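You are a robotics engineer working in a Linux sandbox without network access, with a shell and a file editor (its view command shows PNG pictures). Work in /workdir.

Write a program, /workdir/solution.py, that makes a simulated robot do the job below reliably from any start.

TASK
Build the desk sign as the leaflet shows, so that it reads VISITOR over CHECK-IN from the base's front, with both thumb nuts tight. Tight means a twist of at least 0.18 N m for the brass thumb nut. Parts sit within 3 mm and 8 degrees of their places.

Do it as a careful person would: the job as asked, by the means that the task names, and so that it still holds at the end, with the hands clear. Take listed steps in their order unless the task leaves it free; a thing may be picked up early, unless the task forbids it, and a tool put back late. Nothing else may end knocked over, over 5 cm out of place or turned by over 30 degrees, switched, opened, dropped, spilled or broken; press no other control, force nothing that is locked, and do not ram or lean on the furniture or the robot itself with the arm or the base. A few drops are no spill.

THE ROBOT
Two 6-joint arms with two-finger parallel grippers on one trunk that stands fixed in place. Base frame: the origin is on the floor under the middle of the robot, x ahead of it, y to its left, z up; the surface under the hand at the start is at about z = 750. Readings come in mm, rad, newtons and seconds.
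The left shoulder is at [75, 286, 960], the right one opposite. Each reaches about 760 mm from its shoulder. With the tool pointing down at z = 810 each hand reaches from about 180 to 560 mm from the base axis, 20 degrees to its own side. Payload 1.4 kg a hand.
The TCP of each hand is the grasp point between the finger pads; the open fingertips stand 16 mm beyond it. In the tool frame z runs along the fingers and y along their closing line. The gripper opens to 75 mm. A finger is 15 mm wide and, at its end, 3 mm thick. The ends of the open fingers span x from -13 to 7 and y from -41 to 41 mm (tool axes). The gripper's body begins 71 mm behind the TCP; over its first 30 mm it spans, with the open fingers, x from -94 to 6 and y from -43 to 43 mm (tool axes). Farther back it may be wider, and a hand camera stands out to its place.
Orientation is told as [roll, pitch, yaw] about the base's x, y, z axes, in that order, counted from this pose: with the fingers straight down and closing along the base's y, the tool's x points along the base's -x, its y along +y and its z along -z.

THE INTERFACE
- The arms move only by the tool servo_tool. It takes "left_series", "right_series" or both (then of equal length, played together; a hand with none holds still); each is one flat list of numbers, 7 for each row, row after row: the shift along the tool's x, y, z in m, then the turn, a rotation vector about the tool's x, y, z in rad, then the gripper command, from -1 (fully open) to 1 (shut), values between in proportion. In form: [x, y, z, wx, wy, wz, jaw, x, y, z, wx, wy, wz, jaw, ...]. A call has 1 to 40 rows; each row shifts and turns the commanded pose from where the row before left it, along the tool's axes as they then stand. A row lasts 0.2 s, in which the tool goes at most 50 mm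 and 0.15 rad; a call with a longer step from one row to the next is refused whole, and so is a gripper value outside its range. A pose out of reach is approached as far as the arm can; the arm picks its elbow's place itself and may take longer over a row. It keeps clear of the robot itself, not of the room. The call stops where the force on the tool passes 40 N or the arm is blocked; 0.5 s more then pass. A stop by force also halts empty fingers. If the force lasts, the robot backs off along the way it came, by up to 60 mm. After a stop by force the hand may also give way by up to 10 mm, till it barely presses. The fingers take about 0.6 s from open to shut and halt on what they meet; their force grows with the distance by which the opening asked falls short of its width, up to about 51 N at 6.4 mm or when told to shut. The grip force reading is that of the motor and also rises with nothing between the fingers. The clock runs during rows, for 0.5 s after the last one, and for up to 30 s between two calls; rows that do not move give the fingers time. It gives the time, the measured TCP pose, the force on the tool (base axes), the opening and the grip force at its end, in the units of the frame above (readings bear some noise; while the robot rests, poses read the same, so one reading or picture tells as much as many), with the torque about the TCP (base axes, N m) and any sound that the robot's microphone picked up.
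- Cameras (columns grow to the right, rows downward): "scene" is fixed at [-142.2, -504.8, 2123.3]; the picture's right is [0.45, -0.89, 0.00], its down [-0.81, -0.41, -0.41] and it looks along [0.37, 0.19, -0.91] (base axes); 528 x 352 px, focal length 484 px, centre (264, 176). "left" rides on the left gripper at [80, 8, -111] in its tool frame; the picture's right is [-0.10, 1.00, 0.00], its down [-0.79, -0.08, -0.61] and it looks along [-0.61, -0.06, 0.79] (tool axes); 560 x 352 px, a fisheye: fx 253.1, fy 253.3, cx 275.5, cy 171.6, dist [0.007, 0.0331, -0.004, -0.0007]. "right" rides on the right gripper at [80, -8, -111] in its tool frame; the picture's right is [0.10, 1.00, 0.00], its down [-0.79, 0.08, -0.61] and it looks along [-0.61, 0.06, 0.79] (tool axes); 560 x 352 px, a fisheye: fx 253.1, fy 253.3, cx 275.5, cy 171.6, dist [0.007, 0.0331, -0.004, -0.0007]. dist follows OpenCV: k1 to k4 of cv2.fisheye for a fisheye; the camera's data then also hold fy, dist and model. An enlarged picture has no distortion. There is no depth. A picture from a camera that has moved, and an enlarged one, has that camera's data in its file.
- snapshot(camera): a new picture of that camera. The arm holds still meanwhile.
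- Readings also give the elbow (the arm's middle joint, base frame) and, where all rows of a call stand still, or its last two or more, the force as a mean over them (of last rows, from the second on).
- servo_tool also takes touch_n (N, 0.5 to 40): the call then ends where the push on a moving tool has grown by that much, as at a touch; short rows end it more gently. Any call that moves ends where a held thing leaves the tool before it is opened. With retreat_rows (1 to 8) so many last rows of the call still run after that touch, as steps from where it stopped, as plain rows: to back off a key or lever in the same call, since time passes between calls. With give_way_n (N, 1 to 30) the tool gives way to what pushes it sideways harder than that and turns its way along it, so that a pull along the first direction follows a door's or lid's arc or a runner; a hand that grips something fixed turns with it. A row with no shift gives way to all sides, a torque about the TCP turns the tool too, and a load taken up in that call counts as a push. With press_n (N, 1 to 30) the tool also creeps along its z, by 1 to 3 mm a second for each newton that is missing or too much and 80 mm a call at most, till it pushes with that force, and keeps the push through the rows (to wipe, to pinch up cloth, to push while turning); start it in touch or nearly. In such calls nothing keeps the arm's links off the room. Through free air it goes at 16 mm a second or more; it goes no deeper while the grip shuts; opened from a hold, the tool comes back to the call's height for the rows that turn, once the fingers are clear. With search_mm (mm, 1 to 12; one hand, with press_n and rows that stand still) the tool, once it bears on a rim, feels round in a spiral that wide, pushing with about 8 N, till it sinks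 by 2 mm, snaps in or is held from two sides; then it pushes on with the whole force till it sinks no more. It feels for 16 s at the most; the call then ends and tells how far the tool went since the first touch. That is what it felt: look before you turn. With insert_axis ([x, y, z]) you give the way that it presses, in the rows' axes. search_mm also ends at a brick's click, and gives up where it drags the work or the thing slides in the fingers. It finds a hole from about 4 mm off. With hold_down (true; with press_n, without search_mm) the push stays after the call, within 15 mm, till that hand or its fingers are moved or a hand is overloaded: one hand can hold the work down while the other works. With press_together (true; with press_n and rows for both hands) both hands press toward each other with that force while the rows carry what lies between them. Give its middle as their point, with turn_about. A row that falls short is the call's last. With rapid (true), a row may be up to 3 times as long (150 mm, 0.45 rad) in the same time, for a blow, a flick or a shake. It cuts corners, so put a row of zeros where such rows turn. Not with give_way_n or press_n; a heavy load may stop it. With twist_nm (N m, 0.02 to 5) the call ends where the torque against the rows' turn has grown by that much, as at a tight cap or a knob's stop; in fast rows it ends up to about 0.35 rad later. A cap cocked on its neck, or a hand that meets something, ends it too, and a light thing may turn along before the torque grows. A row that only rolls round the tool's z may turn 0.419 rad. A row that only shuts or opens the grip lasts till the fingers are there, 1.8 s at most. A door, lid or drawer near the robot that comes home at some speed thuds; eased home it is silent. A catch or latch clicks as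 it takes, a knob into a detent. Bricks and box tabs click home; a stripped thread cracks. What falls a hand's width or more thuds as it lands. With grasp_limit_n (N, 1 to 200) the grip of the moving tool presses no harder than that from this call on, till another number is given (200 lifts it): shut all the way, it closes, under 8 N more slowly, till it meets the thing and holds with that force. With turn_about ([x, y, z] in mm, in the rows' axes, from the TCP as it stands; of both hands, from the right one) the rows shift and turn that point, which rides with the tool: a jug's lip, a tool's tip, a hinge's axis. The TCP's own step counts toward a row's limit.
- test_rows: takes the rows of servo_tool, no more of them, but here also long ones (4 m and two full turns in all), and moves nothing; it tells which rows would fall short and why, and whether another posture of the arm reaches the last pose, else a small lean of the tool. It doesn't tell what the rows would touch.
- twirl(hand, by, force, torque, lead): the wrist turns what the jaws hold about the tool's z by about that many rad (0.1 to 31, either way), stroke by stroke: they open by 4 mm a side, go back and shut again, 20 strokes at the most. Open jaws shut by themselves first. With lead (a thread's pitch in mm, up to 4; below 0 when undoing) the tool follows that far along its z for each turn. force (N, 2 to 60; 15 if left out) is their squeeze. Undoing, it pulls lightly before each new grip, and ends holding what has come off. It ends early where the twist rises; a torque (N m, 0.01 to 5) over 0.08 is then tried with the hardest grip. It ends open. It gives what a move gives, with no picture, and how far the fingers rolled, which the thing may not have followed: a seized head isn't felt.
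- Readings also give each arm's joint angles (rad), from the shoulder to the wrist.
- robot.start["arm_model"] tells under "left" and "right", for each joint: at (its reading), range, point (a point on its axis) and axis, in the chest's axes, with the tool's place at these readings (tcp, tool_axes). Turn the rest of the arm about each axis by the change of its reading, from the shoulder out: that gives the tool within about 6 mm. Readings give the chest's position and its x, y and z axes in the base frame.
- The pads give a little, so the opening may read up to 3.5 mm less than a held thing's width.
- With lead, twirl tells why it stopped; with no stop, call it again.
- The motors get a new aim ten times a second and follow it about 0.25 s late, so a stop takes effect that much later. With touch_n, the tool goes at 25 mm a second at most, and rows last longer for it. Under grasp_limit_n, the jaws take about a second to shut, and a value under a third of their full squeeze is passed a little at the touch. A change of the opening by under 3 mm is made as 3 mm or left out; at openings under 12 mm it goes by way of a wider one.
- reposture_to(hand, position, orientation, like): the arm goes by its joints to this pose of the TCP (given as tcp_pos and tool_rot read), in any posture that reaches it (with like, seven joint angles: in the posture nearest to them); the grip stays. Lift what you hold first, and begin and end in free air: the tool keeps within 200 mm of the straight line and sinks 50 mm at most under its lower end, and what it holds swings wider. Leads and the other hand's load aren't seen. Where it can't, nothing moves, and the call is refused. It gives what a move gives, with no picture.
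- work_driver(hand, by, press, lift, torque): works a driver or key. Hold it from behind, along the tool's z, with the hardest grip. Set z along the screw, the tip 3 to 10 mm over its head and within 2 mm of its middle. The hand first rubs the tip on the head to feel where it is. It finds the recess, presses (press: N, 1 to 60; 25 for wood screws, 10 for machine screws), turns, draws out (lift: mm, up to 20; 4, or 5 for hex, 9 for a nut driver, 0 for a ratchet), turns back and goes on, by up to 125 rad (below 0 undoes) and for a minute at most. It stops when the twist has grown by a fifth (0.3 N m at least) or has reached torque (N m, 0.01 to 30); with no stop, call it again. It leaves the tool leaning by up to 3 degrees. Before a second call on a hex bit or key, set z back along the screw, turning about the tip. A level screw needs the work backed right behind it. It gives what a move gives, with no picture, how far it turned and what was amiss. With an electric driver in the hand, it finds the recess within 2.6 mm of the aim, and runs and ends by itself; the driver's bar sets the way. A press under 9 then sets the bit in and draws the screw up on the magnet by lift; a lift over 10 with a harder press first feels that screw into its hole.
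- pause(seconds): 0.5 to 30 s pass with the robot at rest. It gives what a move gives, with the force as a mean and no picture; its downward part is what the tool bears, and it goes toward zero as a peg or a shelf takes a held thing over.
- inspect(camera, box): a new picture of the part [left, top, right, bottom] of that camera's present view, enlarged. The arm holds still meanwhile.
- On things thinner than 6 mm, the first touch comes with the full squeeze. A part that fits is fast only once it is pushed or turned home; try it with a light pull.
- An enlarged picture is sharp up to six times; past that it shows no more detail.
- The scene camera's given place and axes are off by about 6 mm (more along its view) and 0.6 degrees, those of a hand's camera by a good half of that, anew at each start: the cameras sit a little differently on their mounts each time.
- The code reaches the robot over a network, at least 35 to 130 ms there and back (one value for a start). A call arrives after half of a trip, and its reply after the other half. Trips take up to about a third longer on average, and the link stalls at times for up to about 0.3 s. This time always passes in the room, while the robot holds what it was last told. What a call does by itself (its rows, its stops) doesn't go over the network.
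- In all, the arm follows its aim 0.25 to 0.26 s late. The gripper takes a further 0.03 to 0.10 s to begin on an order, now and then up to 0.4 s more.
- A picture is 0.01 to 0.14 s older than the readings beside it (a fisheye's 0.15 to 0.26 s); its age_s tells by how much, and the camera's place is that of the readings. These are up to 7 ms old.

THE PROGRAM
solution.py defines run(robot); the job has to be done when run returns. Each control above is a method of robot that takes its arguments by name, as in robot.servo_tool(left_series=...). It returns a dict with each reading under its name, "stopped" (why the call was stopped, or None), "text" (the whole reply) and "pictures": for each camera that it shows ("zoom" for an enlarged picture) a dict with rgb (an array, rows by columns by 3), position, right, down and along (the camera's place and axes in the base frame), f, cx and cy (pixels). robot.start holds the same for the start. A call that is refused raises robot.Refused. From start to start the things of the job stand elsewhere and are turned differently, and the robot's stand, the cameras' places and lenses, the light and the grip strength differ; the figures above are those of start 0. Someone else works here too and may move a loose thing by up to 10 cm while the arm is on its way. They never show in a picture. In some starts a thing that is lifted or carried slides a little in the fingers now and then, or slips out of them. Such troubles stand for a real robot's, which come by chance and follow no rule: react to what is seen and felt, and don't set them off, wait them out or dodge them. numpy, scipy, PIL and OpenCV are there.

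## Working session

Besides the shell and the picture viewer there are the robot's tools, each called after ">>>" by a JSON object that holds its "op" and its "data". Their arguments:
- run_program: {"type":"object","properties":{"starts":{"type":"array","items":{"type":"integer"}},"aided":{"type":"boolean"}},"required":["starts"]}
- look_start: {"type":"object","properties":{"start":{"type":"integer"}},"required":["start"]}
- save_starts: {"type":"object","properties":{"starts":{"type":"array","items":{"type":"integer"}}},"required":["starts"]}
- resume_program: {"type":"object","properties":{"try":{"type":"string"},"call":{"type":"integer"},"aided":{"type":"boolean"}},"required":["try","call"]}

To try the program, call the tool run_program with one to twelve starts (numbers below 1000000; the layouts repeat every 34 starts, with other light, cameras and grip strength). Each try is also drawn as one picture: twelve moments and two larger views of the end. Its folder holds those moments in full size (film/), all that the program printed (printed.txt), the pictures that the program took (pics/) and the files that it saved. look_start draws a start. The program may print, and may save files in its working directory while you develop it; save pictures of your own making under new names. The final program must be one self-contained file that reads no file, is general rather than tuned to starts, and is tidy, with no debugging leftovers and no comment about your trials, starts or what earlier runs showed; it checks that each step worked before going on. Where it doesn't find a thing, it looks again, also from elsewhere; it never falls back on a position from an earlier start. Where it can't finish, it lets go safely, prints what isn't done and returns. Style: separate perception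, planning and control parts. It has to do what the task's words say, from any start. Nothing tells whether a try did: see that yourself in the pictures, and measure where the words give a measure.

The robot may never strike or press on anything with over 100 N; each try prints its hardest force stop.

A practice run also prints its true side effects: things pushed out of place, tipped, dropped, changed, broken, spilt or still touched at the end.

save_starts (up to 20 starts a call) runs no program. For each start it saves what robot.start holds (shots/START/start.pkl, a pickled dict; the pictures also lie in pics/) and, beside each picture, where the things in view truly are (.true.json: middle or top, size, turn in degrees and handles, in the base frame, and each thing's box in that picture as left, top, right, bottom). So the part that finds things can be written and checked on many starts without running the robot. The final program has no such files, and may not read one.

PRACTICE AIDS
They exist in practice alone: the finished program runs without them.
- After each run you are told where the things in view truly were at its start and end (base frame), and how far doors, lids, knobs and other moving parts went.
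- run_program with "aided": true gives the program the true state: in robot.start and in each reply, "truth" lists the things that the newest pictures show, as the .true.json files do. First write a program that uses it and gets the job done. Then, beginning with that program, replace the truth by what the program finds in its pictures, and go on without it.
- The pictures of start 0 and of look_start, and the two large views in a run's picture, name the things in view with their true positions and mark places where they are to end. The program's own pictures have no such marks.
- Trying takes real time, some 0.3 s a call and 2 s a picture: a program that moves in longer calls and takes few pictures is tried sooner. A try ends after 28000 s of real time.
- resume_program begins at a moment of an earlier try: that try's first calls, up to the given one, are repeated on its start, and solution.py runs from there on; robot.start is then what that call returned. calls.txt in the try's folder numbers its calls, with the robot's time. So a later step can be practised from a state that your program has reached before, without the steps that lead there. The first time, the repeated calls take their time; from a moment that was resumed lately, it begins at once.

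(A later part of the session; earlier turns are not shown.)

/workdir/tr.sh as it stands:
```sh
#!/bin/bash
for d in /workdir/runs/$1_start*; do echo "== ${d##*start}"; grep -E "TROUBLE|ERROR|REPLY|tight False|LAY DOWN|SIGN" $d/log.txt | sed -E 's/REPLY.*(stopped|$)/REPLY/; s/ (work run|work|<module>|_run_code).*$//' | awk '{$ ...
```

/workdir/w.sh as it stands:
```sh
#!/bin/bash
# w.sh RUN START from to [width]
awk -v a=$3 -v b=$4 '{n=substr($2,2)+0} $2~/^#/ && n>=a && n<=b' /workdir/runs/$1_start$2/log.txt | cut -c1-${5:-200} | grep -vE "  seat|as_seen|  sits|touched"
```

>>> {"op": "run_program", "data": {"starts": [92,93,94,95,96,97,98,99,100,101,69,72]}}

```text
start 92: the program ran to its end; ended at 2269 s after 1033 calls; force stops 0; side effects: none; picture: runs/041_start92/film.png
truly, at the start (base frame, mm): slotted rail middle [566.0, -250.0, 771.0], turned -90.0 degrees; top rail middle [504.0, -250.0, 769.0], turned -90.0 degrees; letter c tile middle [394.0, 178.0, 774.0], turned 146.0 degrees; letter h tile middle [449.0, -550.0, 779.0], turned -90.0 degrees; letter e tile middle [524.0, 155.0, 774.0], turned 65.0 degrees; letter c tile middle [369.0, -713.0, 774.0], turned 76.0 degrees; letter k tile middle [521.0, -446.0, 774.0], turned 12.0 degrees; dash tile middle [375.0, 102.0, 779.0], turned -90.0 degrees; letter i tile middle [450.0, 50.0, 779.0], turned -90.0 degrees; letter n tile middle [304.0, -543.0, 774.0], turned 41.0 degrees; letter v tile middle [329.0, -307.0, 774.0], turned -41.0 degrees; letter i tile middle [524.0, -602.0, 779.0], turned -90.0 degrees; letter s tile middle [525.0, 102.0, 779.0], turned -90.0 degrees; letter i tile middle [307.0, -645.0, 774.0], turned 90.0 degrees; letter t tile middle [319.0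, -143.0, 774.0], turned 114.0 degrees; letter o tile middle [576.0, -487.0, 774.0], turned 132.0 degrees
truly, at the end (base frame, mm): slotted rail middle [409.0, -249.0, 821.0], turned -90.0 degrees; top rail middle [410.0, -249.0, 875.0], turned -90.0 degrees; letter c tile middle [409.0, -130.0, 789.0], turned -91.0 degrees; letter h tile middle [409.0, -164.0, 789.0], turned -89.0 degrees; letter e tile middle [409.0, -198.0, 789.0], turned -90.0 degrees; letter c tile middle [409.0, -232.0, 789.0], turned -90.0 degrees; letter k tile middle [409.0, -266.0, 789.0], turned -90.0 degrees; dash tile middle [409.0, -300.0, 789.0], turned -90.0 degrees; letter i tile middle [409.0, -334.0, 789.0], turned -91.0 degrees; letter n tile middle [409.0, -368.0, 789.0], turned -90.0 degrees; letter v tile middle [408.0, -147.0, 845.0], turned -90.0 degrees; letter i tile middle [409.0, -181.0, 845.0], turned -90.0 degrees; letter s tile middle [408.0, -215.0, 845.0], turned -90.0 degrees; letter i tile middle [409.0, -249.0, 845.0], turned -91.0 degrees; letter t tile middle [409.0, -283.0, 845.0], turned -90.0 degrees; letter o tile middle [409.0, -317.0, 845.0], turned -90.0 degrees
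trouble: None
t 2268 recoveries 2 due 0

start 93: the program ran to its end; ended at 2226 s after 999 calls; force stops 0; side effects: none; picture: runs/041_start93/film.png
truly, at the start (base frame, mm): slotted rail middle [532.0, -174.0, 771.0], turned -94.0 degrees; top rail middle [470.0, -170.0, 769.0], turned -94.0 degrees; letter c tile middle [295.0, -82.0, 774.0], turned 90.0 degrees; letter h tile middle [399.0, -500.0, 779.0], turned -90.0 degrees; letter e tile middle [430.0, 218.0, 774.0], turned 129.0 degrees; letter c tile middle [267.0, -614.0, 774.0], turned -92.0 degrees; letter k tile middle [549.0, -374.0, 774.0], turned 37.0 degrees; dash tile middle [262.0, 190.0, 774.0], turned 172.0 degrees; letter i tile middle [400.0, 100.0, 779.0], turned -90.0 degrees; letter n tile middle [272.0, -312.0, 774.0], turned 113.0 degrees; letter v tile middle [250.0, -3.0, 774.0], turned -13.0 degrees; letter i tile middle [474.0, -552.0, 779.0], turned -90.0 degrees; letter s tile middle [475.0, 152.0, 779.0], turned -90.0 degrees; letter i tile middle [204.0, -443.0, 774.0], turned -156.0 degrees; letter t tile middle [362.0, 271.0, 774.0], turned 166.0 degrees; letter o tile middle [593.0, -492.0, 774.0], turned 70.0 degrees
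truly, at the end (base frame, mm): slotted rail middle [359.0, -198.0, 821.0], turned -90.0 degrees; top rail middle [359.0, -198.0, 875.0], turned -90.0 degrees; letter c tile middle [359.0, -80.0, 789.0], turned -91.0 degrees; letter h tile middle [359.0, -114.0, 789.0], turned -90.0 degrees; letter e tile middle [359.0, -148.0, 789.0], turned -90.0 degrees; letter c tile middle [359.0, -182.0, 789.0], turned -90.0 degrees; letter k tile middle [359.0, -216.0, 789.0], turned -90.0 degrees; dash tile middle [359.0, -250.0, 789.0], turned -90.0 degrees; letter i tile middle [358.0, -130.0, 845.0], turned -90.0 degrees; letter n tile middle [358.0, -318.0, 789.0], turned -90.0 degrees; letter v tile middle [358.0, -96.0, 845.0], turned -90.0 degrees; letter i tile middle [358.0, -199.0, 845.0], turned -90.0 degrees; letter s tile middle [358.0, -164.0, 845.0], turned -90.0 degrees; letter i tile middle [358.0, -284.0, 789.0], turned -90.0 degrees; letter t tile middle [358.0, -233.0, 845.0], turned -90.0 degrees; letter o tile middle [358.0, -267.0, 845.0], turned -90.0 degrees
trouble: None
t 2226 recoveries 1 due 0

start 94: the program ran to its end; ended at 2513 s after 1134 calls; force stops 0; side effects: none; picture: runs/041_start94/film.png
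truly, at the start (base frame, mm): slotted rail middle [516.0, -250.0, 771.0], turned -90.0 degrees; top rail middle [454.0, -250.0, 769.0], turned -90.0 degrees; letter c tile middle [223.0, 113.0, 774.0], turned 163.0 degrees; letter h tile middle [405.0, -541.0, 779.0], turned -86.0 degrees; letter e tile middle [614.0, 46.0, 774.0], turned 136.0 degrees; letter c tile middle [256.0, -189.0, 774.0], turned -150.0 degrees; letter k tile middle [521.0, -660.0, 774.0], turned 69.0 degrees; dash tile middle [409.0, 159.0, 774.0], turned 65.0 degrees; letter i tile middle [400.0, 50.0, 779.0], turned -90.0 degrees; letter n tile middle [257.0, -343.0, 774.0], turned 109.0 degrees; letter v tile middle [221.0, -243.0, 774.0], turned 65.0 degrees; letter i tile middle [483.0, -588.0, 779.0], turned -86.0 degrees; letter s tile middle [475.0, 102.0, 779.0], turned -90.0 degrees; letter i tile middle [373.0, -706.0, 774.0], turned -43.0 degrees; letter t tile middle [258.0, -52.0, 774.0], turned 45.0 degrees; letter o tile middle [608.0, -626.0, 774.0], turned -8.0 degrees
truly, at the end (base frame, mm): slotted rail middle [360.0, -249.0, 821.0], turned -90.0 degrees; top rail middle [359.0, -248.0, 875.0], turned -90.0 degrees; letter c tile middle [359.0, -232.0, 789.0], turned -90.0 degrees; letter h tile middle [359.0, -164.0, 789.0], turned -90.0 degrees; letter e tile middle [359.0, -198.0, 789.0], turned -90.0 degrees; letter c tile middle [359.0, -130.0, 789.0], turned -91.0 degrees; letter k tile middle [359.0, -266.0, 789.0], turned -89.0 degrees; dash tile middle [359.0, -300.0, 789.0], turned -90.0 degrees; letter i tile middle [359.0, -334.0, 789.0], turned -91.0 degrees; letter n tile middle [359.0, -368.0, 789.0], turned -89.0 degrees; letter v tile middle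 [359.0, -147.0, 845.0], turned -89.0 degrees; letter i tile middle [359.0, -180.0, 845.0], turned -91.0 degrees; letter s tile middle [359.0, -214.0, 845.0], turned -90.0 degrees; letter i tile middle [359.0, -248.0, 845.0], turned -91.0 degrees; letter t tile middle [359.0, -282.0, 845.0], turned -90.0 degrees; letter o tile middle [359.0, -316.0, 845.0], turned -91.0 degrees
trouble: None
t 2513 recoveries 0 due 0

start 95: the program ran to its end; ended at 2308 s after 1063 calls; force stops 0; side effects: none; picture: runs/041_start95/film.png
truly, at the start (base frame, mm): slotted rail middle [466.0, -254.0, 771.0], turned -92.0 degrees; top rail middle [404.0, -253.0, 769.0], turned -92.0 degrees; letter c tile middle [209.0, 100.0, 774.0], turned -123.0 degrees; letter h tile middle [347.0, -562.0, 779.0], turned -90.0 degrees; letter e tile middle [589.0, 42.0, 774.0], turned -120.0 degrees; letter c tile middle [184.0, -661.0, 774.0], turned -30.0 degrees; letter k tile middle [517.0, -486.0, 774.0], turned -135.0 degrees; dash tile middle [349.0, 168.0, 774.0], turned 5.0 degrees; letter i tile middle [350.0, 50.0, 779.0], turned -90.0 degrees; letter n tile middle [215.0, -266.0, 774.0], turned -115.0 degrees; letter v tile middle [206.0, 11.0, 774.0], turned 81.0 degrees; letter i tile middle [422.0, -615.0, 779.0], turned -90.0 degrees; letter s tile middle [425.0, 102.0, 779.0], turned -90.0 degrees; letter i tile middle [170.0, -493.0, 774.0], turned 27.0 degrees; letter t tile middle [349.0, -2.0, 779.0], turned -90.0 degrees; letter o tile middle [392.0, -684.0, 774.0], turned -102.0 degrees
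truly, at the end (base frame, mm): slotted rail middle [310.0, -249.0, 821.0], turned -90.0 degrees; top rail middle [310.0, -249.0, 875.0], turned -90.0 degrees; letter c tile middle [310.0, -131.0, 789.0], turned -90.0 degrees; letter h tile middle [310.0, -165.0, 789.0], turned -90.0 degrees; letter e tile middle [310.0, -198.0, 789.0], turned -90.0 degrees; letter c tile middle [310.0, -232.0, 789.0], turned -90.0 degrees; letter k tile middle [310.0, -267.0, 789.0], turned -90.0 degrees; dash tile middle [310.0, -301.0, 789.0], turned -90.0 degrees; letter i tile middle [310.0, -181.0, 845.0], turned -91.0 degrees; letter n tile middle [309.0, -369.0, 789.0], turned -89.0 degrees; letter v tile middle [310.0, -147.0, 845.0], turned -90.0 degrees; letter i tile middle [309.0, -249.0, 845.0], turned -91.0 degrees; letter s tile middle [309.0, -215.0, 845.0], turned -90.0 degrees; letter i tile middle [309.0, -335.0, 789.0], turned -90.0 degrees; letter t tile middle [309.0, -283.0, 845.0], turned -90.0 degrees; letter o tile middle [309.0, -317.0, 845.0], turned -90.0 degrees
t 2308 recoveries 9 due 2 starting the left nut

start 96: the program ran to its end; ended at 2267 s after 991 calls; force stops 0; side effects: none; picture: runs/041_start96/film.png
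truly, at the start (base frame, mm): slotted rail middle [466.0, -200.0, 771.0], turned -90.0 degrees; top rail middle [404.0, -200.0, 769.0], turned -90.0 degrees; letter c tile middle [178.0, 234.0, 774.0], turned -137.0 degrees; letter h tile middle [349.0, -500.0, 779.0], turned -90.0 degrees; letter e tile middle [401.0, -8.0, 774.0], turned -18.0 degrees; letter c tile middle [226.0, -199.0, 774.0], turned -138.0 degrees; letter k tile middle [484.0, -594.0, 774.0], turned -26.0 degrees; dash tile middle [229.0, -126.0, 774.0], turned -162.0 degrees; letter i tile middle [349.0, 100.0, 779.0], turned -90.0 degrees; letter n tile middle [201.0, -333.0, 774.0], turned 29.0 degrees; letter v tile middle [179.0, 24.0, 774.0], turned -169.0 degrees; letter i tile middle [424.0, -552.0, 779.0], turned -90.0 degrees; letter s tile middle [424.0, 152.0, 779.0], turned -90.0 degrees; letter i tile middle [309.0, -614.0, 774.0], turned -15.0 degrees; letter t tile middle [356.0, 5.0, 774.0], turned 171.0 degrees; letter o tile middle [496.0, -462.0, 774.0], turned 96.0 degrees
truly, at the end (base frame, mm): slotted rail middle [310.0, -199.0, 821.0], turned -90.0 degrees; top rail middle [310.0, -199.0, 875.0], turned -90.0 degrees; letter c tile middle [309.0, -182.0, 789.0], turned -90.0 degrees; letter h tile middle [309.0, -114.0, 789.0], turned -89.0 degrees; letter e tile middle [309.0, -148.0, 789.0], turned -90.0 degrees; letter c tile middle [310.0, -80.0, 789.0], turned -90.0 degrees; letter k tile middle [309.0, -217.0, 789.0], turned -90.0 degrees; dash tile middle [309.0, -250.0, 789.0], turned -90.0 degrees; letter i tile middle [309.0, -284.0, 789.0], turned -91.0 degrees; letter n tile middle [309.0, -319.0, 789.0], turned -90.0 degrees; letter v tile middle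 [310.0, -97.0, 845.0], turned -89.0 degrees; letter i tile middle [310.0, -131.0, 845.0], turned -91.0 degrees; letter s tile middle [310.0, -165.0, 845.0], turned -90.0 degrees; letter i tile middle [310.0, -199.0, 845.0], turned -91.0 degrees; letter t tile middle [310.0, -233.0, 845.0], turned -90.0 degrees; letter o tile middle [310.0, -267.0, 845.0], turned -90.0 degrees
trouble: None
t 2267 recoveries 0 due 0

start 97: the program ran to its end; ended at 1252 s after 601 calls; force stops 0; side effects: none; picture: runs/041_start97/film.png
truly, at the start (base frame, mm): slotted rail middle [466.0, -200.0, 771.0], turned -90.0 degrees; top rail middle [404.0, -200.0, 769.0], turned -90.0 degrees; letter c tile middle [355.0, 225.0, 774.0], turned -43.0 degrees; letter h tile middle [349.0, -500.0, 779.0], turned -90.0 degrees; letter e tile middle [562.0, 44.0, 774.0], turned -24.0 degrees; letter c tile middle [162.0, -508.0, 774.0], turned 117.0 degrees; letter k tile middle [468.0, -480.0, 774.0], turned -61.0 degrees; dash tile middle [199.0, 229.0, 774.0], turned -168.0 degrees; letter i tile middle [349.0, 100.0, 779.0], turned -90.0 degrees; letter n tile middle [222.0, -182.0, 774.0], turned 70.0 degrees; letter v tile middle [224.0, 69.0, 774.0], turned -75.0 degrees; letter i tile middle [424.0, -552.0, 779.0], turned -90.0 degrees; letter s tile middle [424.0, 152.0, 779.0], turned -90.0 degrees; letter i tile middle [186.0, -322.0, 774.0], turned 85.0 degrees; letter t tile middle [195.0, -18.0, 774.0], turned -38.0 degrees; letter o tile middle [408.0, -397.0, 774.0], turned 4.0 degrees
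truly, at the end (base frame, mm): slotted rail middle [311.0, -199.0, 821.0], turned -90.0 degrees; top rail middle [404.0, -200.0, 769.0], turned -90.0 degrees; letter c tile middle [310.0, -183.0, 789.0], turned -91.0 degrees; letter h tile middle [310.0, -115.0, 789.0], turned -90.0 degrees; letter e tile middle [310.0, -148.0, 789.0], turned -90.0 degrees; letter c tile middle [310.0, -80.0, 789.0], turned -91.0 degrees; letter k tile middle [309.0, -216.0, 789.0], turned -89.0 degrees; dash tile middle [309.0, -251.0, 789.0], turned -90.0 degrees; letter i tile middle [310.0, -284.0, 789.0], turned -90.0 degrees; letter n tile middle [309.0, -318.0, 789.0], turned -90.0 degrees; letter v tile middle [310.0, -97.0, 845.0], turned -89.0 degrees; letter i tile middle [310.0, -131.0, 845.0], turned -90.0 degrees; letter s tile middle [310.0, -165.0, 845.0], turned -91.0 degrees; letter i tile middle [186.0, -322.0, 774.0], turned 85.0 degrees; letter t tile middle [195.0, -18.0, 774.0], turned -38.0 degrees; letter o tile middle [408.0, -397.0, 774.0], turned 4.0 degrees
t 1252 recoveries 9 due 9 tile I in slot 4 of the upper row

start 98: the program ran to its end; ended at 2216 s after 942 calls; force stops 0; side effects: none; picture: runs/041_start98/film.png
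truly, at the start (base frame, mm): slotted rail middle [566.0, -200.0, 771.0], turned -90.0 degrees; top rail middle [504.0, -200.0, 769.0], turned -90.0 degrees; letter c tile middle [450.0, 152.0, 779.0], turned -90.0 degrees; letter h tile middle [458.0, -491.0, 779.0], turned -91.0 degrees; letter e tile middle [604.0, 137.0, 774.0], turned -19.0 degrees; letter c tile middle [309.0, -547.0, 774.0], turned 175.0 degrees; letter k tile middle [534.0, -441.0, 779.0], turned -91.0 degrees; dash tile middle [405.0, 195.0, 774.0], turned 6.0 degrees; letter i tile middle [450.0, 100.0, 779.0], turned -90.0 degrees; letter n tile middle [415.0, -647.0, 774.0], turned 88.0 degrees; letter v tile middle [311.0, -61.0, 774.0], turned 3.0 degrees; letter i tile middle [532.0, -545.0, 779.0], turned -91.0 degrees; letter s tile middle [525.0, 152.0, 779.0], turned -90.0 degrees; letter i tile middle [263.0, -225.0, 774.0], turned -106.0 degrees; letter t tile middle [322.0, 170.0, 774.0], turned -50.0 degrees; letter o tile middle [605.0, -565.0, 774.0], turned 5.0 degrees
truly, at the end (base frame, mm): slotted rail middle [409.0, -199.0, 821.0], turned -90.0 degrees; top rail middle [410.0, -199.0, 875.0], turned -90.0 degrees; letter e tile middle [409.0, -148.0, 789.0], turned -91.0 degrees; letter c tile middle [409.0, -182.0, 789.0], turned -90.0 degrees; letter k tile middle [409.0, -217.0, 789.0], turned -89.0 degrees; dash tile middle [409.0, -251.0, 789.0], turned -89.0 degrees; letter n tile middle [409.0, -318.0, 789.0], turned -89.0 degrees; letter i tile middle [408.0, -199.0, 845.0], turned -90.0 degrees; letter i tile middle [409.0, -284.0, 789.0], turned -90.0 degrees; letter t tile middle [408.0, -233.0, 845.0], turned -90.0 degrees; letter o tile middle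 [408.0, -267.0, 845.0], turned -91.0 degrees; letter r tile middle [408.0, -301.0, 845.0], turned -91.0 degrees; brass thumb nut middle [410.0, -48.0, 888.0], turned -71.0 degrees; brass thumb nut middle [409.0, -352.0, 888.0], turned -157.0 degrees; letter rack middle [458.0, -491.0, 760.0], turned -91.0 degrees; sign base middle [409.0, -200.0, 822.0], turned -90.0 degrees
trouble: None
t 2216 recoveries 0 due 0

start 99: the program ran to its end; ended at 2245 s after 1014 calls; force stops 0; side effects: none; picture: runs/041_start99/film.png
truly, at the start (base frame, mm): slotted rail middle [478.0, -75.0, 771.0], turned 95.0 degrees; top rail middle [404.0, -100.0, 769.0], turned -90.0 degrees; letter c tile middle [357.0, 304.0, 774.0], turned -178.0 degrees; letter h tile middle [349.0, -400.0, 779.0], turned -90.0 degrees; letter e tile middle [580.0, 151.0, 774.0], turned 48.0 degrees; letter c tile middle [191.0, -243.0, 774.0], turned -177.0 degrees; letter k tile middle [486.0, -502.0, 774.0], turned 168.0 degrees; dash tile middle [185.0, 324.0, 756.0], turned -44.0 degrees; letter i tile middle [350.0, 200.0, 779.0], turned -90.0 degrees; letter n tile middle [303.0, -515.0, 774.0], turned 156.0 degrees; letter v tile middle [221.0, 137.0, 774.0], turned -114.0 degrees; letter i tile middle [424.0, -452.0, 779.0], turned -90.0 degrees; letter s tile middle [425.0, 252.0, 779.0], turned -90.0 degrees; letter i tile middle [187.0, -57.0, 774.0], turned 135.0 degrees; letter t tile middle [309.0, 319.0, 774.0], turned -16.0 degrees; letter o tile middle [464.0, -274.0, 774.0], turned 19.0 degrees
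truly, at the end (base frame, mm): slotted rail middle [309.0, -99.0, 821.0], turned 90.0 degrees; top rail middle [310.0, -98.0, 875.0], turned -90.0 degrees; letter h tile middle [309.0, -14.0, 789.0], turned -90.0 degrees; letter c tile middle [309.0, 20.0, 789.0], turned -91.0 degrees; letter k tile middle [309.0, -116.0, 789.0], turned -90.0 degrees; dash tile middle [309.0, -150.0, 789.0], turned -89.0 degrees; letter i tile middle [309.0, -30.0, 845.0], turned -91.0 degrees; letter n tile middle [309.0, -218.0, 789.0], turned -90.0 degrees; letter v tile middle [309.0, 3.0, 845.0], turned -90.0 degrees; letter i tile middle [309.0, -184.0, 789.0], turned -89.0 degrees; letter o tile middle [309.0, -166.0, 845.0], turned -90.0 degrees; letter r tile middle [309.0, -200.0, 845.0], turned -90.0 degrees; brass thumb nut middle [310.0, 53.0, 888.0], turned 172.0 degrees; brass thumb nut middle [309.0, -251.0, 888.0], turned -139.0 degrees; letter rack middle [350.0, -400.0, 760.0], turned -90.0 degrees; letter rack middle [349.0, 199.0, 760.0], turned -90.0 degrees
trouble: None
t 2245 recoveries 0 due 0

start 100: the program ran to its end; ended at 1586 s after 762 calls; force stops 0; side effects: none; picture: runs/041_start100/film.png
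truly, at the start (base frame, mm): slotted rail middle [566.0, -300.0, 771.0], turned -90.0 degrees; top rail middle [504.0, -300.0, 769.0], turned -90.0 degrees; letter c tile middle [291.0, 10.0, 774.0], turned -152.0 degrees; letter h tile middle [449.0, -600.0, 779.0], turned -90.0 degrees; letter e tile middle [635.0, -52.0, 774.0], turned 35.0 degrees; letter c tile middle [272.0, -377.0, 774.0], turned 142.0 degrees; letter k tile middle [577.0, -544.0, 774.0], turned 23.0 degrees; dash tile middle [313.0, -314.0, 774.0], turned 39.0 degrees; letter i tile middle [449.0, 0.0, 779.0], turned -90.0 degrees; letter n tile middle [323.0, -593.0, 774.0], turned -108.0 degrees; letter v tile middle [339.0, -98.0, 774.0], turned 117.0 degrees; letter i tile middle [524.0, -652.0, 779.0], turned -90.0 degrees; letter s tile middle [525.0, 52.0, 779.0], turned -90.0 degrees; letter i tile middle [248.0, -661.0, 774.0], turned 35.0 degrees; letter t tile middle [407.0, 110.0, 774.0], turned 89.0 degrees; letter o tile middle [690.0, -668.0, 774.0], turned -82.0 degrees
truly, at the end (base frame, mm): slotted rail middle [410.0, -299.0, 821.0], turned -90.0 degrees; top rail middle [504.0, -300.0, 769.0], turned -90.0 degrees; letter c tile middle [409.0, -283.0, 789.0], turned -90.0 degrees; letter h tile middle [409.0, -214.0, 789.0], turned -90.0 degrees; letter e tile middle [409.0, -248.0, 789.0], turned -90.0 degrees; letter c tile middle [409.0, -180.0, 789.0], turned -90.0 degrees; letter k tile middle [409.0, -316.0, 789.0], turned -89.0 degrees; dash tile middle [409.0, -351.0, 789.0], turned -90.0 degrees; letter i tile middle [409.0, -385.0, 789.0], turned -90.0 degrees; letter n tile middle [409.0, -419.0, 789.0], turned -89.0 degrees; letter v tile middle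 [410.0, -197.0, 845.0], turned -90.0 degrees; letter i tile middle [410.0, -231.0, 845.0], turned -91.0 degrees; letter s tile middle [410.0, -265.0, 845.0], turned -90.0 degrees; letter i tile middle [410.0, -299.0, 845.0], turned -91.0 degrees; letter t tile middle [410.0, -333.0, 845.0], turned -90.0 degrees; letter o tile middle [700.0, -682.0, 774.0], turned -87.0 degrees
t 1586 recoveries 9 due 7 tile O in slot 6 of the upper row

start 101: the program ran to its end; ended at 2278 s after 1021 calls; force stops 0; side effects: none; picture: runs/041_start101/film.png
truly, at the start (base frame, mm): slotted rail middle [515.0, -250.0, 771.0], turned -93.0 degrees; top rail middle [453.0, -247.0, 769.0], turned -93.0 degrees; letter c tile middle [391.0, 87.0, 779.0], turned -86.0 degrees; letter h tile middle [399.0, -550.0, 779.0], turned -90.0 degrees; letter e tile middle [533.0, 86.0, 774.0], turned -9.0 degrees; letter c tile middle [192.0, -431.0, 774.0], turned -143.0 degrees; letter k tile middle [548.0, -618.0, 774.0], turned -84.0 degrees; dash tile middle [369.0, 176.0, 774.0], turned 86.0 degrees; letter i tile middle [395.0, 35.0, 779.0], turned -86.0 degrees; letter n tile middle [182.0, -617.0, 774.0], turned 86.0 degrees; letter v tile middle [215.0, 27.0, 774.0], turned -170.0 degrees; letter i tile middle [474.0, -602.0, 779.0], turned -90.0 degrees; letter s tile middle [466.0, 92.0, 779.0], turned -86.0 degrees; letter i tile middle [240.0, -439.0, 774.0], turned -26.0 degrees; letter t tile middle [398.0, -17.0, 779.0], turned -86.0 degrees; letter o tile middle [588.0, -581.0, 774.0], turned -45.0 degrees
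truly, at the end (base frame, mm): slotted rail middle [360.0, -249.0, 821.0], turned -90.0 degrees; top rail middle [361.0, -249.0, 875.0], turned -90.0 degrees; letter c tile middle [359.0, -232.0, 789.0], turned -91.0 degrees; letter h tile middle [359.0, -164.0, 789.0], turned -90.0 degrees; letter e tile middle [359.0, -198.0, 789.0], turned -90.0 degrees; letter c tile middle [359.0, -130.0, 789.0], turned -90.0 degrees; letter k tile middle [359.0, -267.0, 789.0], turned -90.0 degrees; dash tile middle [359.0, -301.0, 789.0], turned -90.0 degrees; letter i tile middle [360.0, -181.0, 845.0], turned -90.0 degrees; letter n tile middle [359.0, -368.0, 789.0], turned -90.0 degrees; letter v tile middle [360.0, -147.0, 845.0], turned -90.0 degrees; letter i tile middle [360.0, -249.0, 845.0], turned -90.0 degrees; letter s tile middle [360.0, -215.0, 845.0], turned -90.0 degrees; letter i tile middle [359.0, -335.0, 789.0], turned -90.0 degrees; letter t tile middle [360.0, -283.0, 845.0], turned -90.0 degrees; letter o tile middle [360.0, -317.0, 845.0], turned -90.0 degrees
trouble: None
t 2278 recoveries 1 due 0

start 69: the program ran to its end; ended at 2329 s after 1061 calls; force stops 0; side effects: none; picture: runs/041_start69/film.png
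truly, at the start (base frame, mm): slotted rail middle [566.0, -200.0, 771.0], turned -90.0 degrees; top rail middle [504.0, -200.0, 769.0], turned -90.0 degrees; letter c tile middle [317.0, 134.0, 774.0], turned 112.0 degrees; letter h tile middle [449.0, -500.0, 779.0], turned -90.0 degrees; letter e tile middle [592.0, 69.0, 774.0], turned -85.0 degrees; letter c tile middle [289.0, -284.0, 774.0], turned -141.0 degrees; letter k tile middle [661.0, -454.0, 774.0], turned -179.0 degrees; dash tile middle [276.0, 36.0, 774.0], turned 118.0 degrees; letter i tile middle [450.0, 100.0, 779.0], turned -90.0 degrees; letter n tile middle [278.0, -497.0, 774.0], turned -106.0 degrees; letter v tile middle [401.0, 201.0, 764.0], turned 180.0 degrees; letter i tile middle [524.0, -552.0, 779.0], turned -90.0 degrees; letter s tile middle [525.0, 152.0, 779.0], turned -90.0 degrees; letter i tile middle [273.0, -642.0, 774.0], turned -148.0 degrees; letter t tile middle [363.0, 254.0, 774.0], turned -97.0 degrees; letter o tile middle [606.0, -459.0, 774.0], turned 64.0 degrees
truly, at the end (base frame, mm): slotted rail middle [409.0, -198.0, 821.0], turned -90.0 degrees; top rail middle [410.0, -198.0, 875.0], turned -90.0 degrees; letter c tile middle [409.0, -182.0, 789.0], turned -91.0 degrees; letter h tile middle [409.0, -114.0, 789.0], turned -89.0 degrees; letter e tile middle [409.0, -148.0, 789.0], turned -90.0 degrees; letter c tile middle [409.0, -80.0, 789.0], turned -91.0 degrees; letter k tile middle [409.0, -216.0, 789.0], turned -89.0 degrees; dash tile middle [409.0, -250.0, 789.0], turned -90.0 degrees; letter i tile middle [409.0, -284.0, 789.0], turned -90.0 degrees; letter n tile middle [409.0, -318.0, 789.0], turned -89.0 degrees; letter v tile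 middle [409.0, -96.0, 845.0], turned -89.0 degrees; letter i tile middle [409.0, -130.0, 845.0], turned -90.0 degrees; letter s tile middle [409.0, -164.0, 845.0], turned -91.0 degrees; letter i tile middle [408.0, -198.0, 845.0], turned -90.0 degrees; letter t tile middle [408.0, -232.0, 845.0], turned -91.0 degrees; letter o tile middle [408.0, -266.0, 845.0], turned -90.0 degrees
trouble: None
t 2328 recoveries 1 due 0

start 72: the program ran to its end; ended at 2413 s after 1081 calls; force stops 0; side effects: none; picture: runs/041_start72/film.png
truly, at the start (base frame, mm): slotted rail middle [528.0, -176.0, 771.0], turned 95.0 degrees; top rail middle [454.0, -200.0, 769.0], turned -90.0 degrees; letter c tile middle [196.0, 117.0, 774.0], turned 150.0 degrees; letter h tile middle [399.0, -500.0, 779.0], turned -90.0 degrees; letter e tile middle [578.0, 148.0, 774.0], turned 143.0 degrees; letter c tile middle [416.0, -623.0, 774.0], turned 4.0 degrees; letter k tile middle [599.0, -567.0, 774.0], turned 90.0 degrees; dash tile middle [419.0, 229.0, 774.0], turned -14.0 degrees; letter i tile middle [400.0, 100.0, 779.0], turned -90.0 degrees; letter n tile middle [201.0, -407.0, 774.0], turned 159.0 degrees; letter v tile middle [194.0, -79.0, 774.0], turned 132.0 degrees; letter i tile middle [474.0, -552.0, 779.0], turned -90.0 degrees; letter s tile middle [475.0, 152.0, 779.0], turned -90.0 degrees; letter i tile middle [213.0, -340.0, 774.0], turned 167.0 degrees; letter t tile middle [265.0, -159.0, 774.0], turned -108.0 degrees; letter o tile middle [557.0, -433.0, 774.0], turned 80.0 degrees
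truly, at the end (base frame, mm): slotted rail middle [359.0, -199.0, 821.0], turned -90.0 degrees; top rail middle [359.0, -198.0, 875.0], turned -90.0 degrees; letter c tile middle [359.0, -80.0, 789.0], turned -91.0 degrees; letter h tile middle [359.0, -114.0, 789.0], turned -89.0 degrees; letter e tile middle [359.0, -148.0, 789.0], turned -91.0 degrees; letter c tile middle [359.0, -182.0, 789.0], turned -90.0 degrees; letter k tile middle [359.0, -216.0, 789.0], turned -89.0 degrees; dash tile middle [359.0, -250.0, 789.0], turned -89.0 degrees; letter i tile middle [358.0, -199.0, 845.0], turned -90.0 degrees; letter n tile middle [359.0, -318.0, 789.0], turned -89.0 degrees; letter v tile middle [359.0, -96.0, 845.0], turned -90.0 degrees; letter i tile middle [359.0, -130.0, 845.0], turned -90.0 degrees; letter i tile middle [359.0, -284.0, 789.0], turned -89.0 degrees; letter t tile middle [358.0, -233.0, 845.0], turned -91.0 degrees; letter o tile middle [358.0, -267.0, 845.0], turned -90.0 degrees; letter r tile middle [358.0, -300.0, 845.0], turned -90.0 degrees
trouble: None
t 2413 recoveries 2 due 0
```

```bash
cd /workdir; ./tr.sh 041 | cut -c1-200
```

```text
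== 100
 #401 TROUBLE the sign is not seen where it should be Base@[ 408 -299 750] < expected rise is_down <genexpr> put_rail
 #450 SIGN [ 0. -0. 0.1 -0.2 0.1 0. ]
 #679 TROUBLE a tile can't be made out Tile@[ 690 -671 774] < study tile_with put_tile
 #697 TROUBLE a tile is not between the fingers None < take pick handle advance fetch put_tile
 #707 TROUBLE there is no way to take a tile TileO@[ 700 -684 774] < advance fetch put_tile
 #716 TROUBLE there is no way to take a tile TileO@[ 701 -684 774] < advance fetch put_tile
 #725 TROUBLE there is no way to take a tile TileO@[ 700 -682 774] < advance fetch put_tile
 #734 TROUBLE there is no way to take a tile TileO@[ 700 -682 774] < advance fetch put_tile
 #743 TROUBLE there is no way to take a tile TileO@[ 700 -682 774] < advance fetch put_tile
 #762 TROUBLE there is no way to take a tile TileO@[ 698 -682 774] < advance fetch put_tile
== 101
 #304 TROUBLE a tile is not where it was None < pick handle advance fetch put_tile
== 69
 #900 TROUBLE the nut is not on its post Nut@[409 -48 893] < regrip run_down run tighten_nut
== 72
 #522 TROUBLE the fingers don't get around a tile None < pick handle advance fetch put_tile
 #763 TROUBLE a thumb nut can't be made out Nut@[ 365 -557 773] < study handle advance fetch start_nut
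 #881 tight False
 #903 tight False
== 92
 #531 TROUBLE the tile has turned in the fingers None < choose_side run put_tile
 #742 TROUBLE a thumb nut can't be made out Nut@[ 387 -546 771] < study handle advance fetch start_nut
 #871 tight False
== 93
 #502 TROUBLE the tile has turned in the fingers None < choose_side run put_tile
== 94
 #901 tight False
 #947 tight False
 #979 tight False
 #1001 tight False
 #1067 tight False
 #1111 tight False
== 95
 #899 TROUBLE there is no way to take a thumb nut Nut@[301 -66 764] < advance fetch start_nut
 #916 TROUBLE there is no way to take a thumb nut Nut@[297 -66 761] < advance fetch start_nut
 #933 TROUBLE there is no way to take a thumb nut Nut@[300 -65 764] < advance fetch start_nut
 #950 TROUBLE there is no way to take a thumb nut Nut@[297 -66 761] < advance fetch start_nut
 #977 TROUBLE the fingers don't get around a thumb nut None < pick handle advance fetch start_nut
 #994 TROUBLE there is no way to take a thumb nut Nut@[298 -67 761] < advance fetch start_nut
 #1011 TROUBLE there is no way to take a thumb nut Nut@[297 -65 764] < advance fetch start_nut
 #1042 TROUBLE a thumb nut is not seen in the hand None < find_in_hand _fih find_held pick handle advance fetch
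 #1063 TROUBLE there is no way to take a thumb nut Nut@[300 -65 761] < advance fetch start_nut
== 96
 #930 tight False
== 97
 #323 TROUBLE there is no way to take a tile TileI@[ 186 -322 774] < advance fetch put_tile
 #523 TROUBLE there is no way to take a tile TileI@[ 187 -321 774] < advance fetch put_tile
 #535 TROUBLE there is no way to take a tile TileI@[ 187 -322 774] < advance fetch put_tile
 #546 TROUBLE there is no way to take a tile TileI@[ 186 -322 774] < advance fetch put_tile
 #557 TROUBLE there is no way to take a tile TileI@[ 186 -322 774] < advance fetch put_tile
 #568 TROUBLE there is no way to take a tile TileI@[ 186 -322 774] < advance fetch put_tile
 #579 TROUBLE there is no way to take a tile TileI@[ 186 -322 774] < advance fetch put_tile
 #590 TROUBLE there is no way to take a tile TileI@[ 187 -322 774] < advance fetch put_tile
 #601 TROUBLE there is no way to take a tile TileI@[ 187 -321 774] < advance fetch put_tile
== 98
== 99
 #936 tight False
 #986 tight False
```

```bash
cd /workdir; ./w.sh 041 97 300 345 220 | grep -v "REPLY\|  seat" | head -24; ./w.sh 041 100 660 712 220 | grep -v "REPLY\|  seat"| head -30; cat src/20_arm.py
```

```text
  620.5 #300    trim 5.0 (3.0, 2)
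  629.0 #306   in hand fit 1.00 (tool axes) [-0.   0.7  0.  -0.3 -0.   0.1]
  629.0 #306   held gap 11.3
  637.3 #309   in hand fit 0.93 (tool axes) [-0.   0.6  0.  -1.2  0.4  1. ]
  640.7 #311   in hand fit 0.99 (tool axes) [ 0.   1.4  0.  -1.1  0.   1.4]
  646.4 #315   in hand fit 0.97 (tool axes) [ 0.   0.7  0.   0.5  0.1 -0.2]
  664.5 #323 STEP put_tile CHECK-IN 6
  664.5 #323 TROUBLE there is no way to take a tile TileI@[ 186 -322  774] < advance fetch put_tile work run <module>
  664.5 #323 STEP recover
  675.9 #326  search Tile [ 185.74 -322.33  774.  ]
  692.6 #334  now ['Rail@[ 403 -200  764]', 'Rail@[ 466 -200  764]', 'TileT@[195 -18 774]', 'TileR@[402 213 774]', 'TileI@[ 425 -551  779]', 'TileO@[ 408 -396  774]', 'TileN@[ 221 -182  774]', 'TileV@[224  69 774]', 'Til
  692.6 #334 STEP put_tile CHECK-IN 6
  692.6 #334  pick right TileI@[350 100 779] [349.6 100.2 778.9] z[0. 0. 1.] yaw-0 w12 z[ 0.    0.34 -0.94] tip[ 0. -7. -1.] c0.2
  701.5 #336   confirm TileI@[350 101 779] fit 0.86 [-0.   0.  -0.9  0.3  1.1  0.2] OK 1
  710.7 #342   in hand fit 0.94 (tool axes) [ 0.   1.  -0.  -2.7 -0.1  1.1]
  710.7 #342   held gap 11.9
  718.2 #344    trim 5.8 (5.0, 2)
  718.2 #345   in hand fit 0.77 (tool axes) [ 0.   1.1 -0.  -2.5 -0.3  0.7]
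 1343.9 #664   in hand fit 0.71 (tool axes) [ 0.   0.1 -0.   0.1 -0.4  1.1]
 1348.1 #666   in hand fit 0.72 (tool axes) [ 0.  -0.2 -0.  -0.1 -0.6  0.1]
 1355.7 #671   in hand fit 0.85 (tool axes) [ 0.   0.2 -0.  -0.  -0.2  0.2]
 1373.7 #679 STEP put_tile VISITOR 5
 1373.7 #679 TROUBLE a tile can't be made out Tile@[ 690 -671  774] < study tile_with put_tile work run
 1373.7 #679 STEP recover
 1380.2 #682  search Tile [ 690.09 -670.62  774.  ]
 1380.2 #682  now ['Rail@[ 502 -300  764]', 'TileR@[666  47 774]', 'Tile@[ 696 -670  782]', 'Nut@[373 -51 771]', 'Nut@[ 378 -606  771]']
 1380.2 #682 STEP put_tile VISITOR 5
 1395.2 #686   study Tile@[ 688 -669  774] [ 696.3 -670.1  782.1] z[ 0.71 -0.29  0.64] yaw13 -> [ 687.8 -668.6  774. ] z[ 0. -0.  1.] yaw8 fit 0.93
 1398.0 #688   read Tile@[ 688 -669  774] ('O', False)
 1398.0 #688  pick right TileO@[ 688 -669  774] [ 687.8 -668.6  774. ] z[ 0. -0.  1.] yaw8 w32 z[ 0.76 -0.41 -0.5 ] tip[-0.  0. 19.] c12.7
 1407.7 #690   confirm TileO@[ 688 -667  774] fit 0.81 [ 0.  -0.   3.4  0.   1.6 -0.4] OK 1
 1421.8 #697 TROUBLE a tile is not between the fingers None < take pick handle advance fetch put_tile
 1421.8 #697 STEP recover
 1429.5 #701  search Tile [ 688.24 -665.79  773.6 ]
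 1442.5 #705  now ['Rail@[ 502 -300  764]', 'TileR@[666  47 774]', 'Nut@[373 -51 771]', 'Nut@[ 378 -606  771]', 'Tile@[ 700 -684  774]']
 1442.5 #705 STEP put_tile VISITOR 5
 1445.7 #707   read Tile@[ 700 -684  774] ('O', False)
 1445.7 #707 TROUBLE there is no way to take a tile TileO@[ 700 -684  774] < advance fetch put_tile work run <module>
 1445.7 #707 STEP recover
 1456.9 #710  search Tile [ 699.77 -683.56  774.  ]

# ======================================================================================
# Models: the arms
# ======================================================================================

SIZES = np.array([264.0, 252.24, 44.0, 0.0, 166.3])  # upper arm, forearm, from wrist to TCP
WRIST_LINK, ELBOW_BEND = 74.0, 1.811
JOINT_LOW = np.array([-2.2, -1.536, 0.035, -1.536, -1.536, -2.059])
JOINT_HIGH = np.array([2.2, 2.059, 3.054, 1.536, 1.536, 2.059])
HOME = np.array([0.0, 0.44, 1.44, 1.26, 0.0, 0.0])
MAX_GAP = 75.0


class Arm:
    """Kinematics of one arm, and how its true pose departs from the one that is read.

    Joints: azimuth, shoulder, elbow, wrist pitch, wrist roll, spin. The errors are joint
    offsets, the foot's tilt and the TCP's error at HOME, the camera's mount, sag under gravity,
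    backlash and link sizes. The readings are zeroed at HOME by a shift of the whole arm.
    """

    OFFSET, FOOT, MOUNT, SAG, PLAY, SIZE = (slice(0, 6), slice(6, 12), slice(12, 18), slice(18, 24),
                                            slice(24, 30), slice(30, 35))
    UNITS = np.repeat([DEG, 1.0, DEG, 1.0, DEG, 1.0], [9, 3, 3, 3, 12, 5])
    TYPICAL = UNITS * np.r_[(0, 0.5, 0, -0.5, 0, 0), (0.1, -0.95, 0, -0.3, 0.3, 1.5), np.zeros(6),
                            (0.32, 0, 0.07, 0.13, 0.7, -0.6), (-0.15, -0.06, -0.03, -0.05, -0.09, -0.07),
                            (1.2, 0.4, 0.6, 0, -1.9)]
    SPREAD = UNITS * np.r_[(0.5, 0.25, 0.45, 2.5, 2.0, 2.3), (0.25, 0.4, 0.2, 0.8, 0.8, 1.0),
                           (0.22, 0.24, 0.16, 2.2, 2.2, 4.3), (0.08, 0.25, 0.03, 0.06, 0.06, 0.2),
                           [0.025] * 6, (0.7, 0.7, 0.8, 0.6, 0.6)]

    def __init__(self, side, mount):
        self.side, self.mount = side, mount
        self.foot = np.array([60.0, -300.0 if side == "right" else 300.0, 960.0])
        self.assume(self.TYPICAL)

    def assume(self, errors):
        """Take these to be the arm's errors."""
        self.errors, self.sizes, self.zeroing = errors, SIZES + errors[self.SIZE], np.zeros(3)
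        self.true_mount = self.mount @ twist_frame(errors[self.MOUNT])
        self.footing = frame(rotation(errors[self.FOOT][:3]), self.foot) @ shift(*-self.foot)
        self.zeroing = (self.forward(HOME) - self.true_tool(HOME))[:3, 3] + errors[self.FOOT][3:]
        self.footing = shift(*self.zeroing) @ self.footing
        return self

    def carry(self, motion):
        """Change the errors so that the true poses follow a rigid motion of the room."""
        errors = self.errors.copy()
        errors[self.FOOT] = np.r_[rotation_vector(motion @ self.footing),
                                  (motion @ self.true_tool(HOME) - self.forward(HOME))[:3, 3]]
        self.assume(errors)

    @staticmethod
    def _slopes(joints):
        """How far the upper arm, the forearm and the wrist link point below the level."""
        return np.cumsum(joints[1:4]) - [np.pi / 2, ELBOW_BEND, np.pi / 2]

    def skeleton(self, joints, sizes=SIZES):
        """Places of the shoulder, the elbow and the two wrist joints."""
        slopes = self._slopes(joints)
        links = np.array([*sizes[:2], WRIST_LINK])
        out = 20 + np.r_[0, np.cumsum(links * np.cos(slopes))]
        down = np.r_[0, np.cumsum(links * np.sin(slopes))]
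        return self.foot + np.c_[out * np.cos(joints[0]), out * np.sin(joints[0]), -down]

    def forward(self, joints, sizes=SIZES):
        pitch = self._slopes(joints)[2] - np.pi / 2
        axes = tool_down((0, 0, 0), joints[0], pitch, joints[4])[:3, :3] @ rot_z(joints[5])
        return frame(axes, self.skeleton(joints, sizes)[3] + axes @ sizes[2:])

    def backward(self, poses, sizes=SIZES):
        """Joints for read poses, regardless of their ranges; NaN where they are too far."""
        axes, (upper, fore) = poses[..., :3, :3], sizes[:2]
        x, y, z = np.moveaxis(poses[..., :3, 3] - axes @ sizes[2:] - self.foot, -1, 0)
        azimuth = np.arctan2(y, x)
        cos, sin = np.cos(azimuth)[..., None], np.sin(azimuth)[..., None]
        ahead = cos * axes[..., 0, :] + sin * axes[..., 1, :]
        aside = cos * axes[..., 1, :] - sin * axes[..., 0, :]
        pitch = np.arctan2(-ahead[..., 2], -axes[..., 2, 2])
        roll, spin = np.arcsin(np.clip(aside[..., 2], -1, 1)), np.arctan2(aside[..., 0], aside[..., 1])
        out, down = np.hypot(x, y) - 20 + WRIST_LINK * np.sin(pitch), -z - WRIST_LINK * np.cos(pitch)
        cosine = (out**2 + down**2 - upper**2 - fore**2) / (2 * upper * fore)
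        bend = np.arccos(np.where(np.abs(cosine) > 1, np.nan, cosine))
        shoulder = np.pi / 2 + np.arctan2(down, out) - np.arctan2(fore * np.sin(bend), upper + fore * cosine)
        elbow = bend - np.pi / 2 + ELBOW_BEND
        return np.stack([azimuth, shoulder, elbow, pitch + np.pi - shoulder - elbow, roll, spin], -1)

    def point_rates(self, joints, point):
        """How fast a point of the tool moves with each joint."""
        places = [transform(self.forward(joints + step), point) for step in np.eye(7, 6) * 1e-4]
        return (np.array(places[:6]) - places[6]) / 1e-4

    @staticmethod
    def bend(joints):
        """How far the elbow is from straight."""
        return joints[..., 2] + np.pi / 2 - ELBOW_BEND

    def _stretch(self, joints):
        """The elbow's bend, and the zeroing's part along the arm as a share of its length."""
        along = self.zeroing[0] * np.cos(joints[..., 0]) + self.zeroing[1] * np.sin(joints[..., 0])
        return self.bend(joints), np.abs(along) / SIZES[:2].sum()

    def room(self, joints):
        """How far the joints are from the nearest end of range, or from too straight an elbow."""
        bend, share = self._stretch(joints)
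        return np.minimum(np.minimum(joints - JOINT_LOW, JOINT_HIGH - joints).min(-1),
                          bend - np.maximum(0.14, np.sqrt(6 * share)))

    def _bending(self, joints, preload):
        """How far the joints truly lie beyond their readings. The zeroing acts through the
        elbow, and so falls short where that is nearly straight."""
        slopes = self._slopes(joints)
        upper, fore, hand = np.cos(slopes) * [1, 1, np.cos(joints[4])]
        sideways = np.sin(slopes[2]) * np.sin(joints[4])
        loads = self.errors[self.SAG] * [upper, fore, hand, fore, hand, sideways]
        bend, share = self._stretch(joints)
        short = 2 * np.arccos(np.cos(bend / 2) * np.cos(share / np.sin(max(bend, 0.2) / 2))) - abs(bend)
        sag = np.array([0, loads[:3].sum() - 0.49 * short, loads[3] + short, loads[4] - 0.51 * short, loads[5], 0])
        return self.errors[self.OFFSET] + sag + self.errors[self.PLAY] * preload

    def true_tool(self, joints, preload=0.0):
        return self.footing @ self.forward(joints + self._bending(joints, preload), self.sizes)

    def true_camera(self, joints, preload=0.0):
        return self.true_tool(joints, preload) @ self.true_mount

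    def camera_response(self, joints, preload):
        """The camera's twist, in its own axes, for one spread of each error."""
        back = inverse(self.true_camera(joints, preload))
        moved = [back @ copy.copy(self).assume(self.errors + step).true_camera(joints, preload)
                 for step in np.diag(self.SPREAD) * 0.01]
        return np.array([np.r_[rotation_vector(m), m[:3, 3]] for m in moved]).T / 0.01

    def _true_joints(self, tools):
        return self.backward(inverse(self.footing) @ tools, self.sizes)

    def rough_joints(self, tools):
        """About the joint readings at which the tool truly has these poses."""
        return self._true_joints(tools) - self.errors[self.OFFSET]

    def joints_for(self, tool, preload=0.0, margin=0.03):
        """Joint readings at which the tool truly has this pose; None if out of reach."""
        bent = self._true_joints(tool)
        if np.isnan(bent).any():
            return None
        joints = bent - self.errors[self.OFFSET]
        for _ in range(8):
            joints, before = bent - self._bending(joints, preload), joints
            if np.abs(joints - before).max() < 0.003:
                break
        return joints if self.room(joints) > margin else None


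def preload_of(command, joints):
    """To which side of its backlash each joint is driven, from -1 to 1."""
    return np.clip((command - joints) / 0.0015, -1, 1)
```

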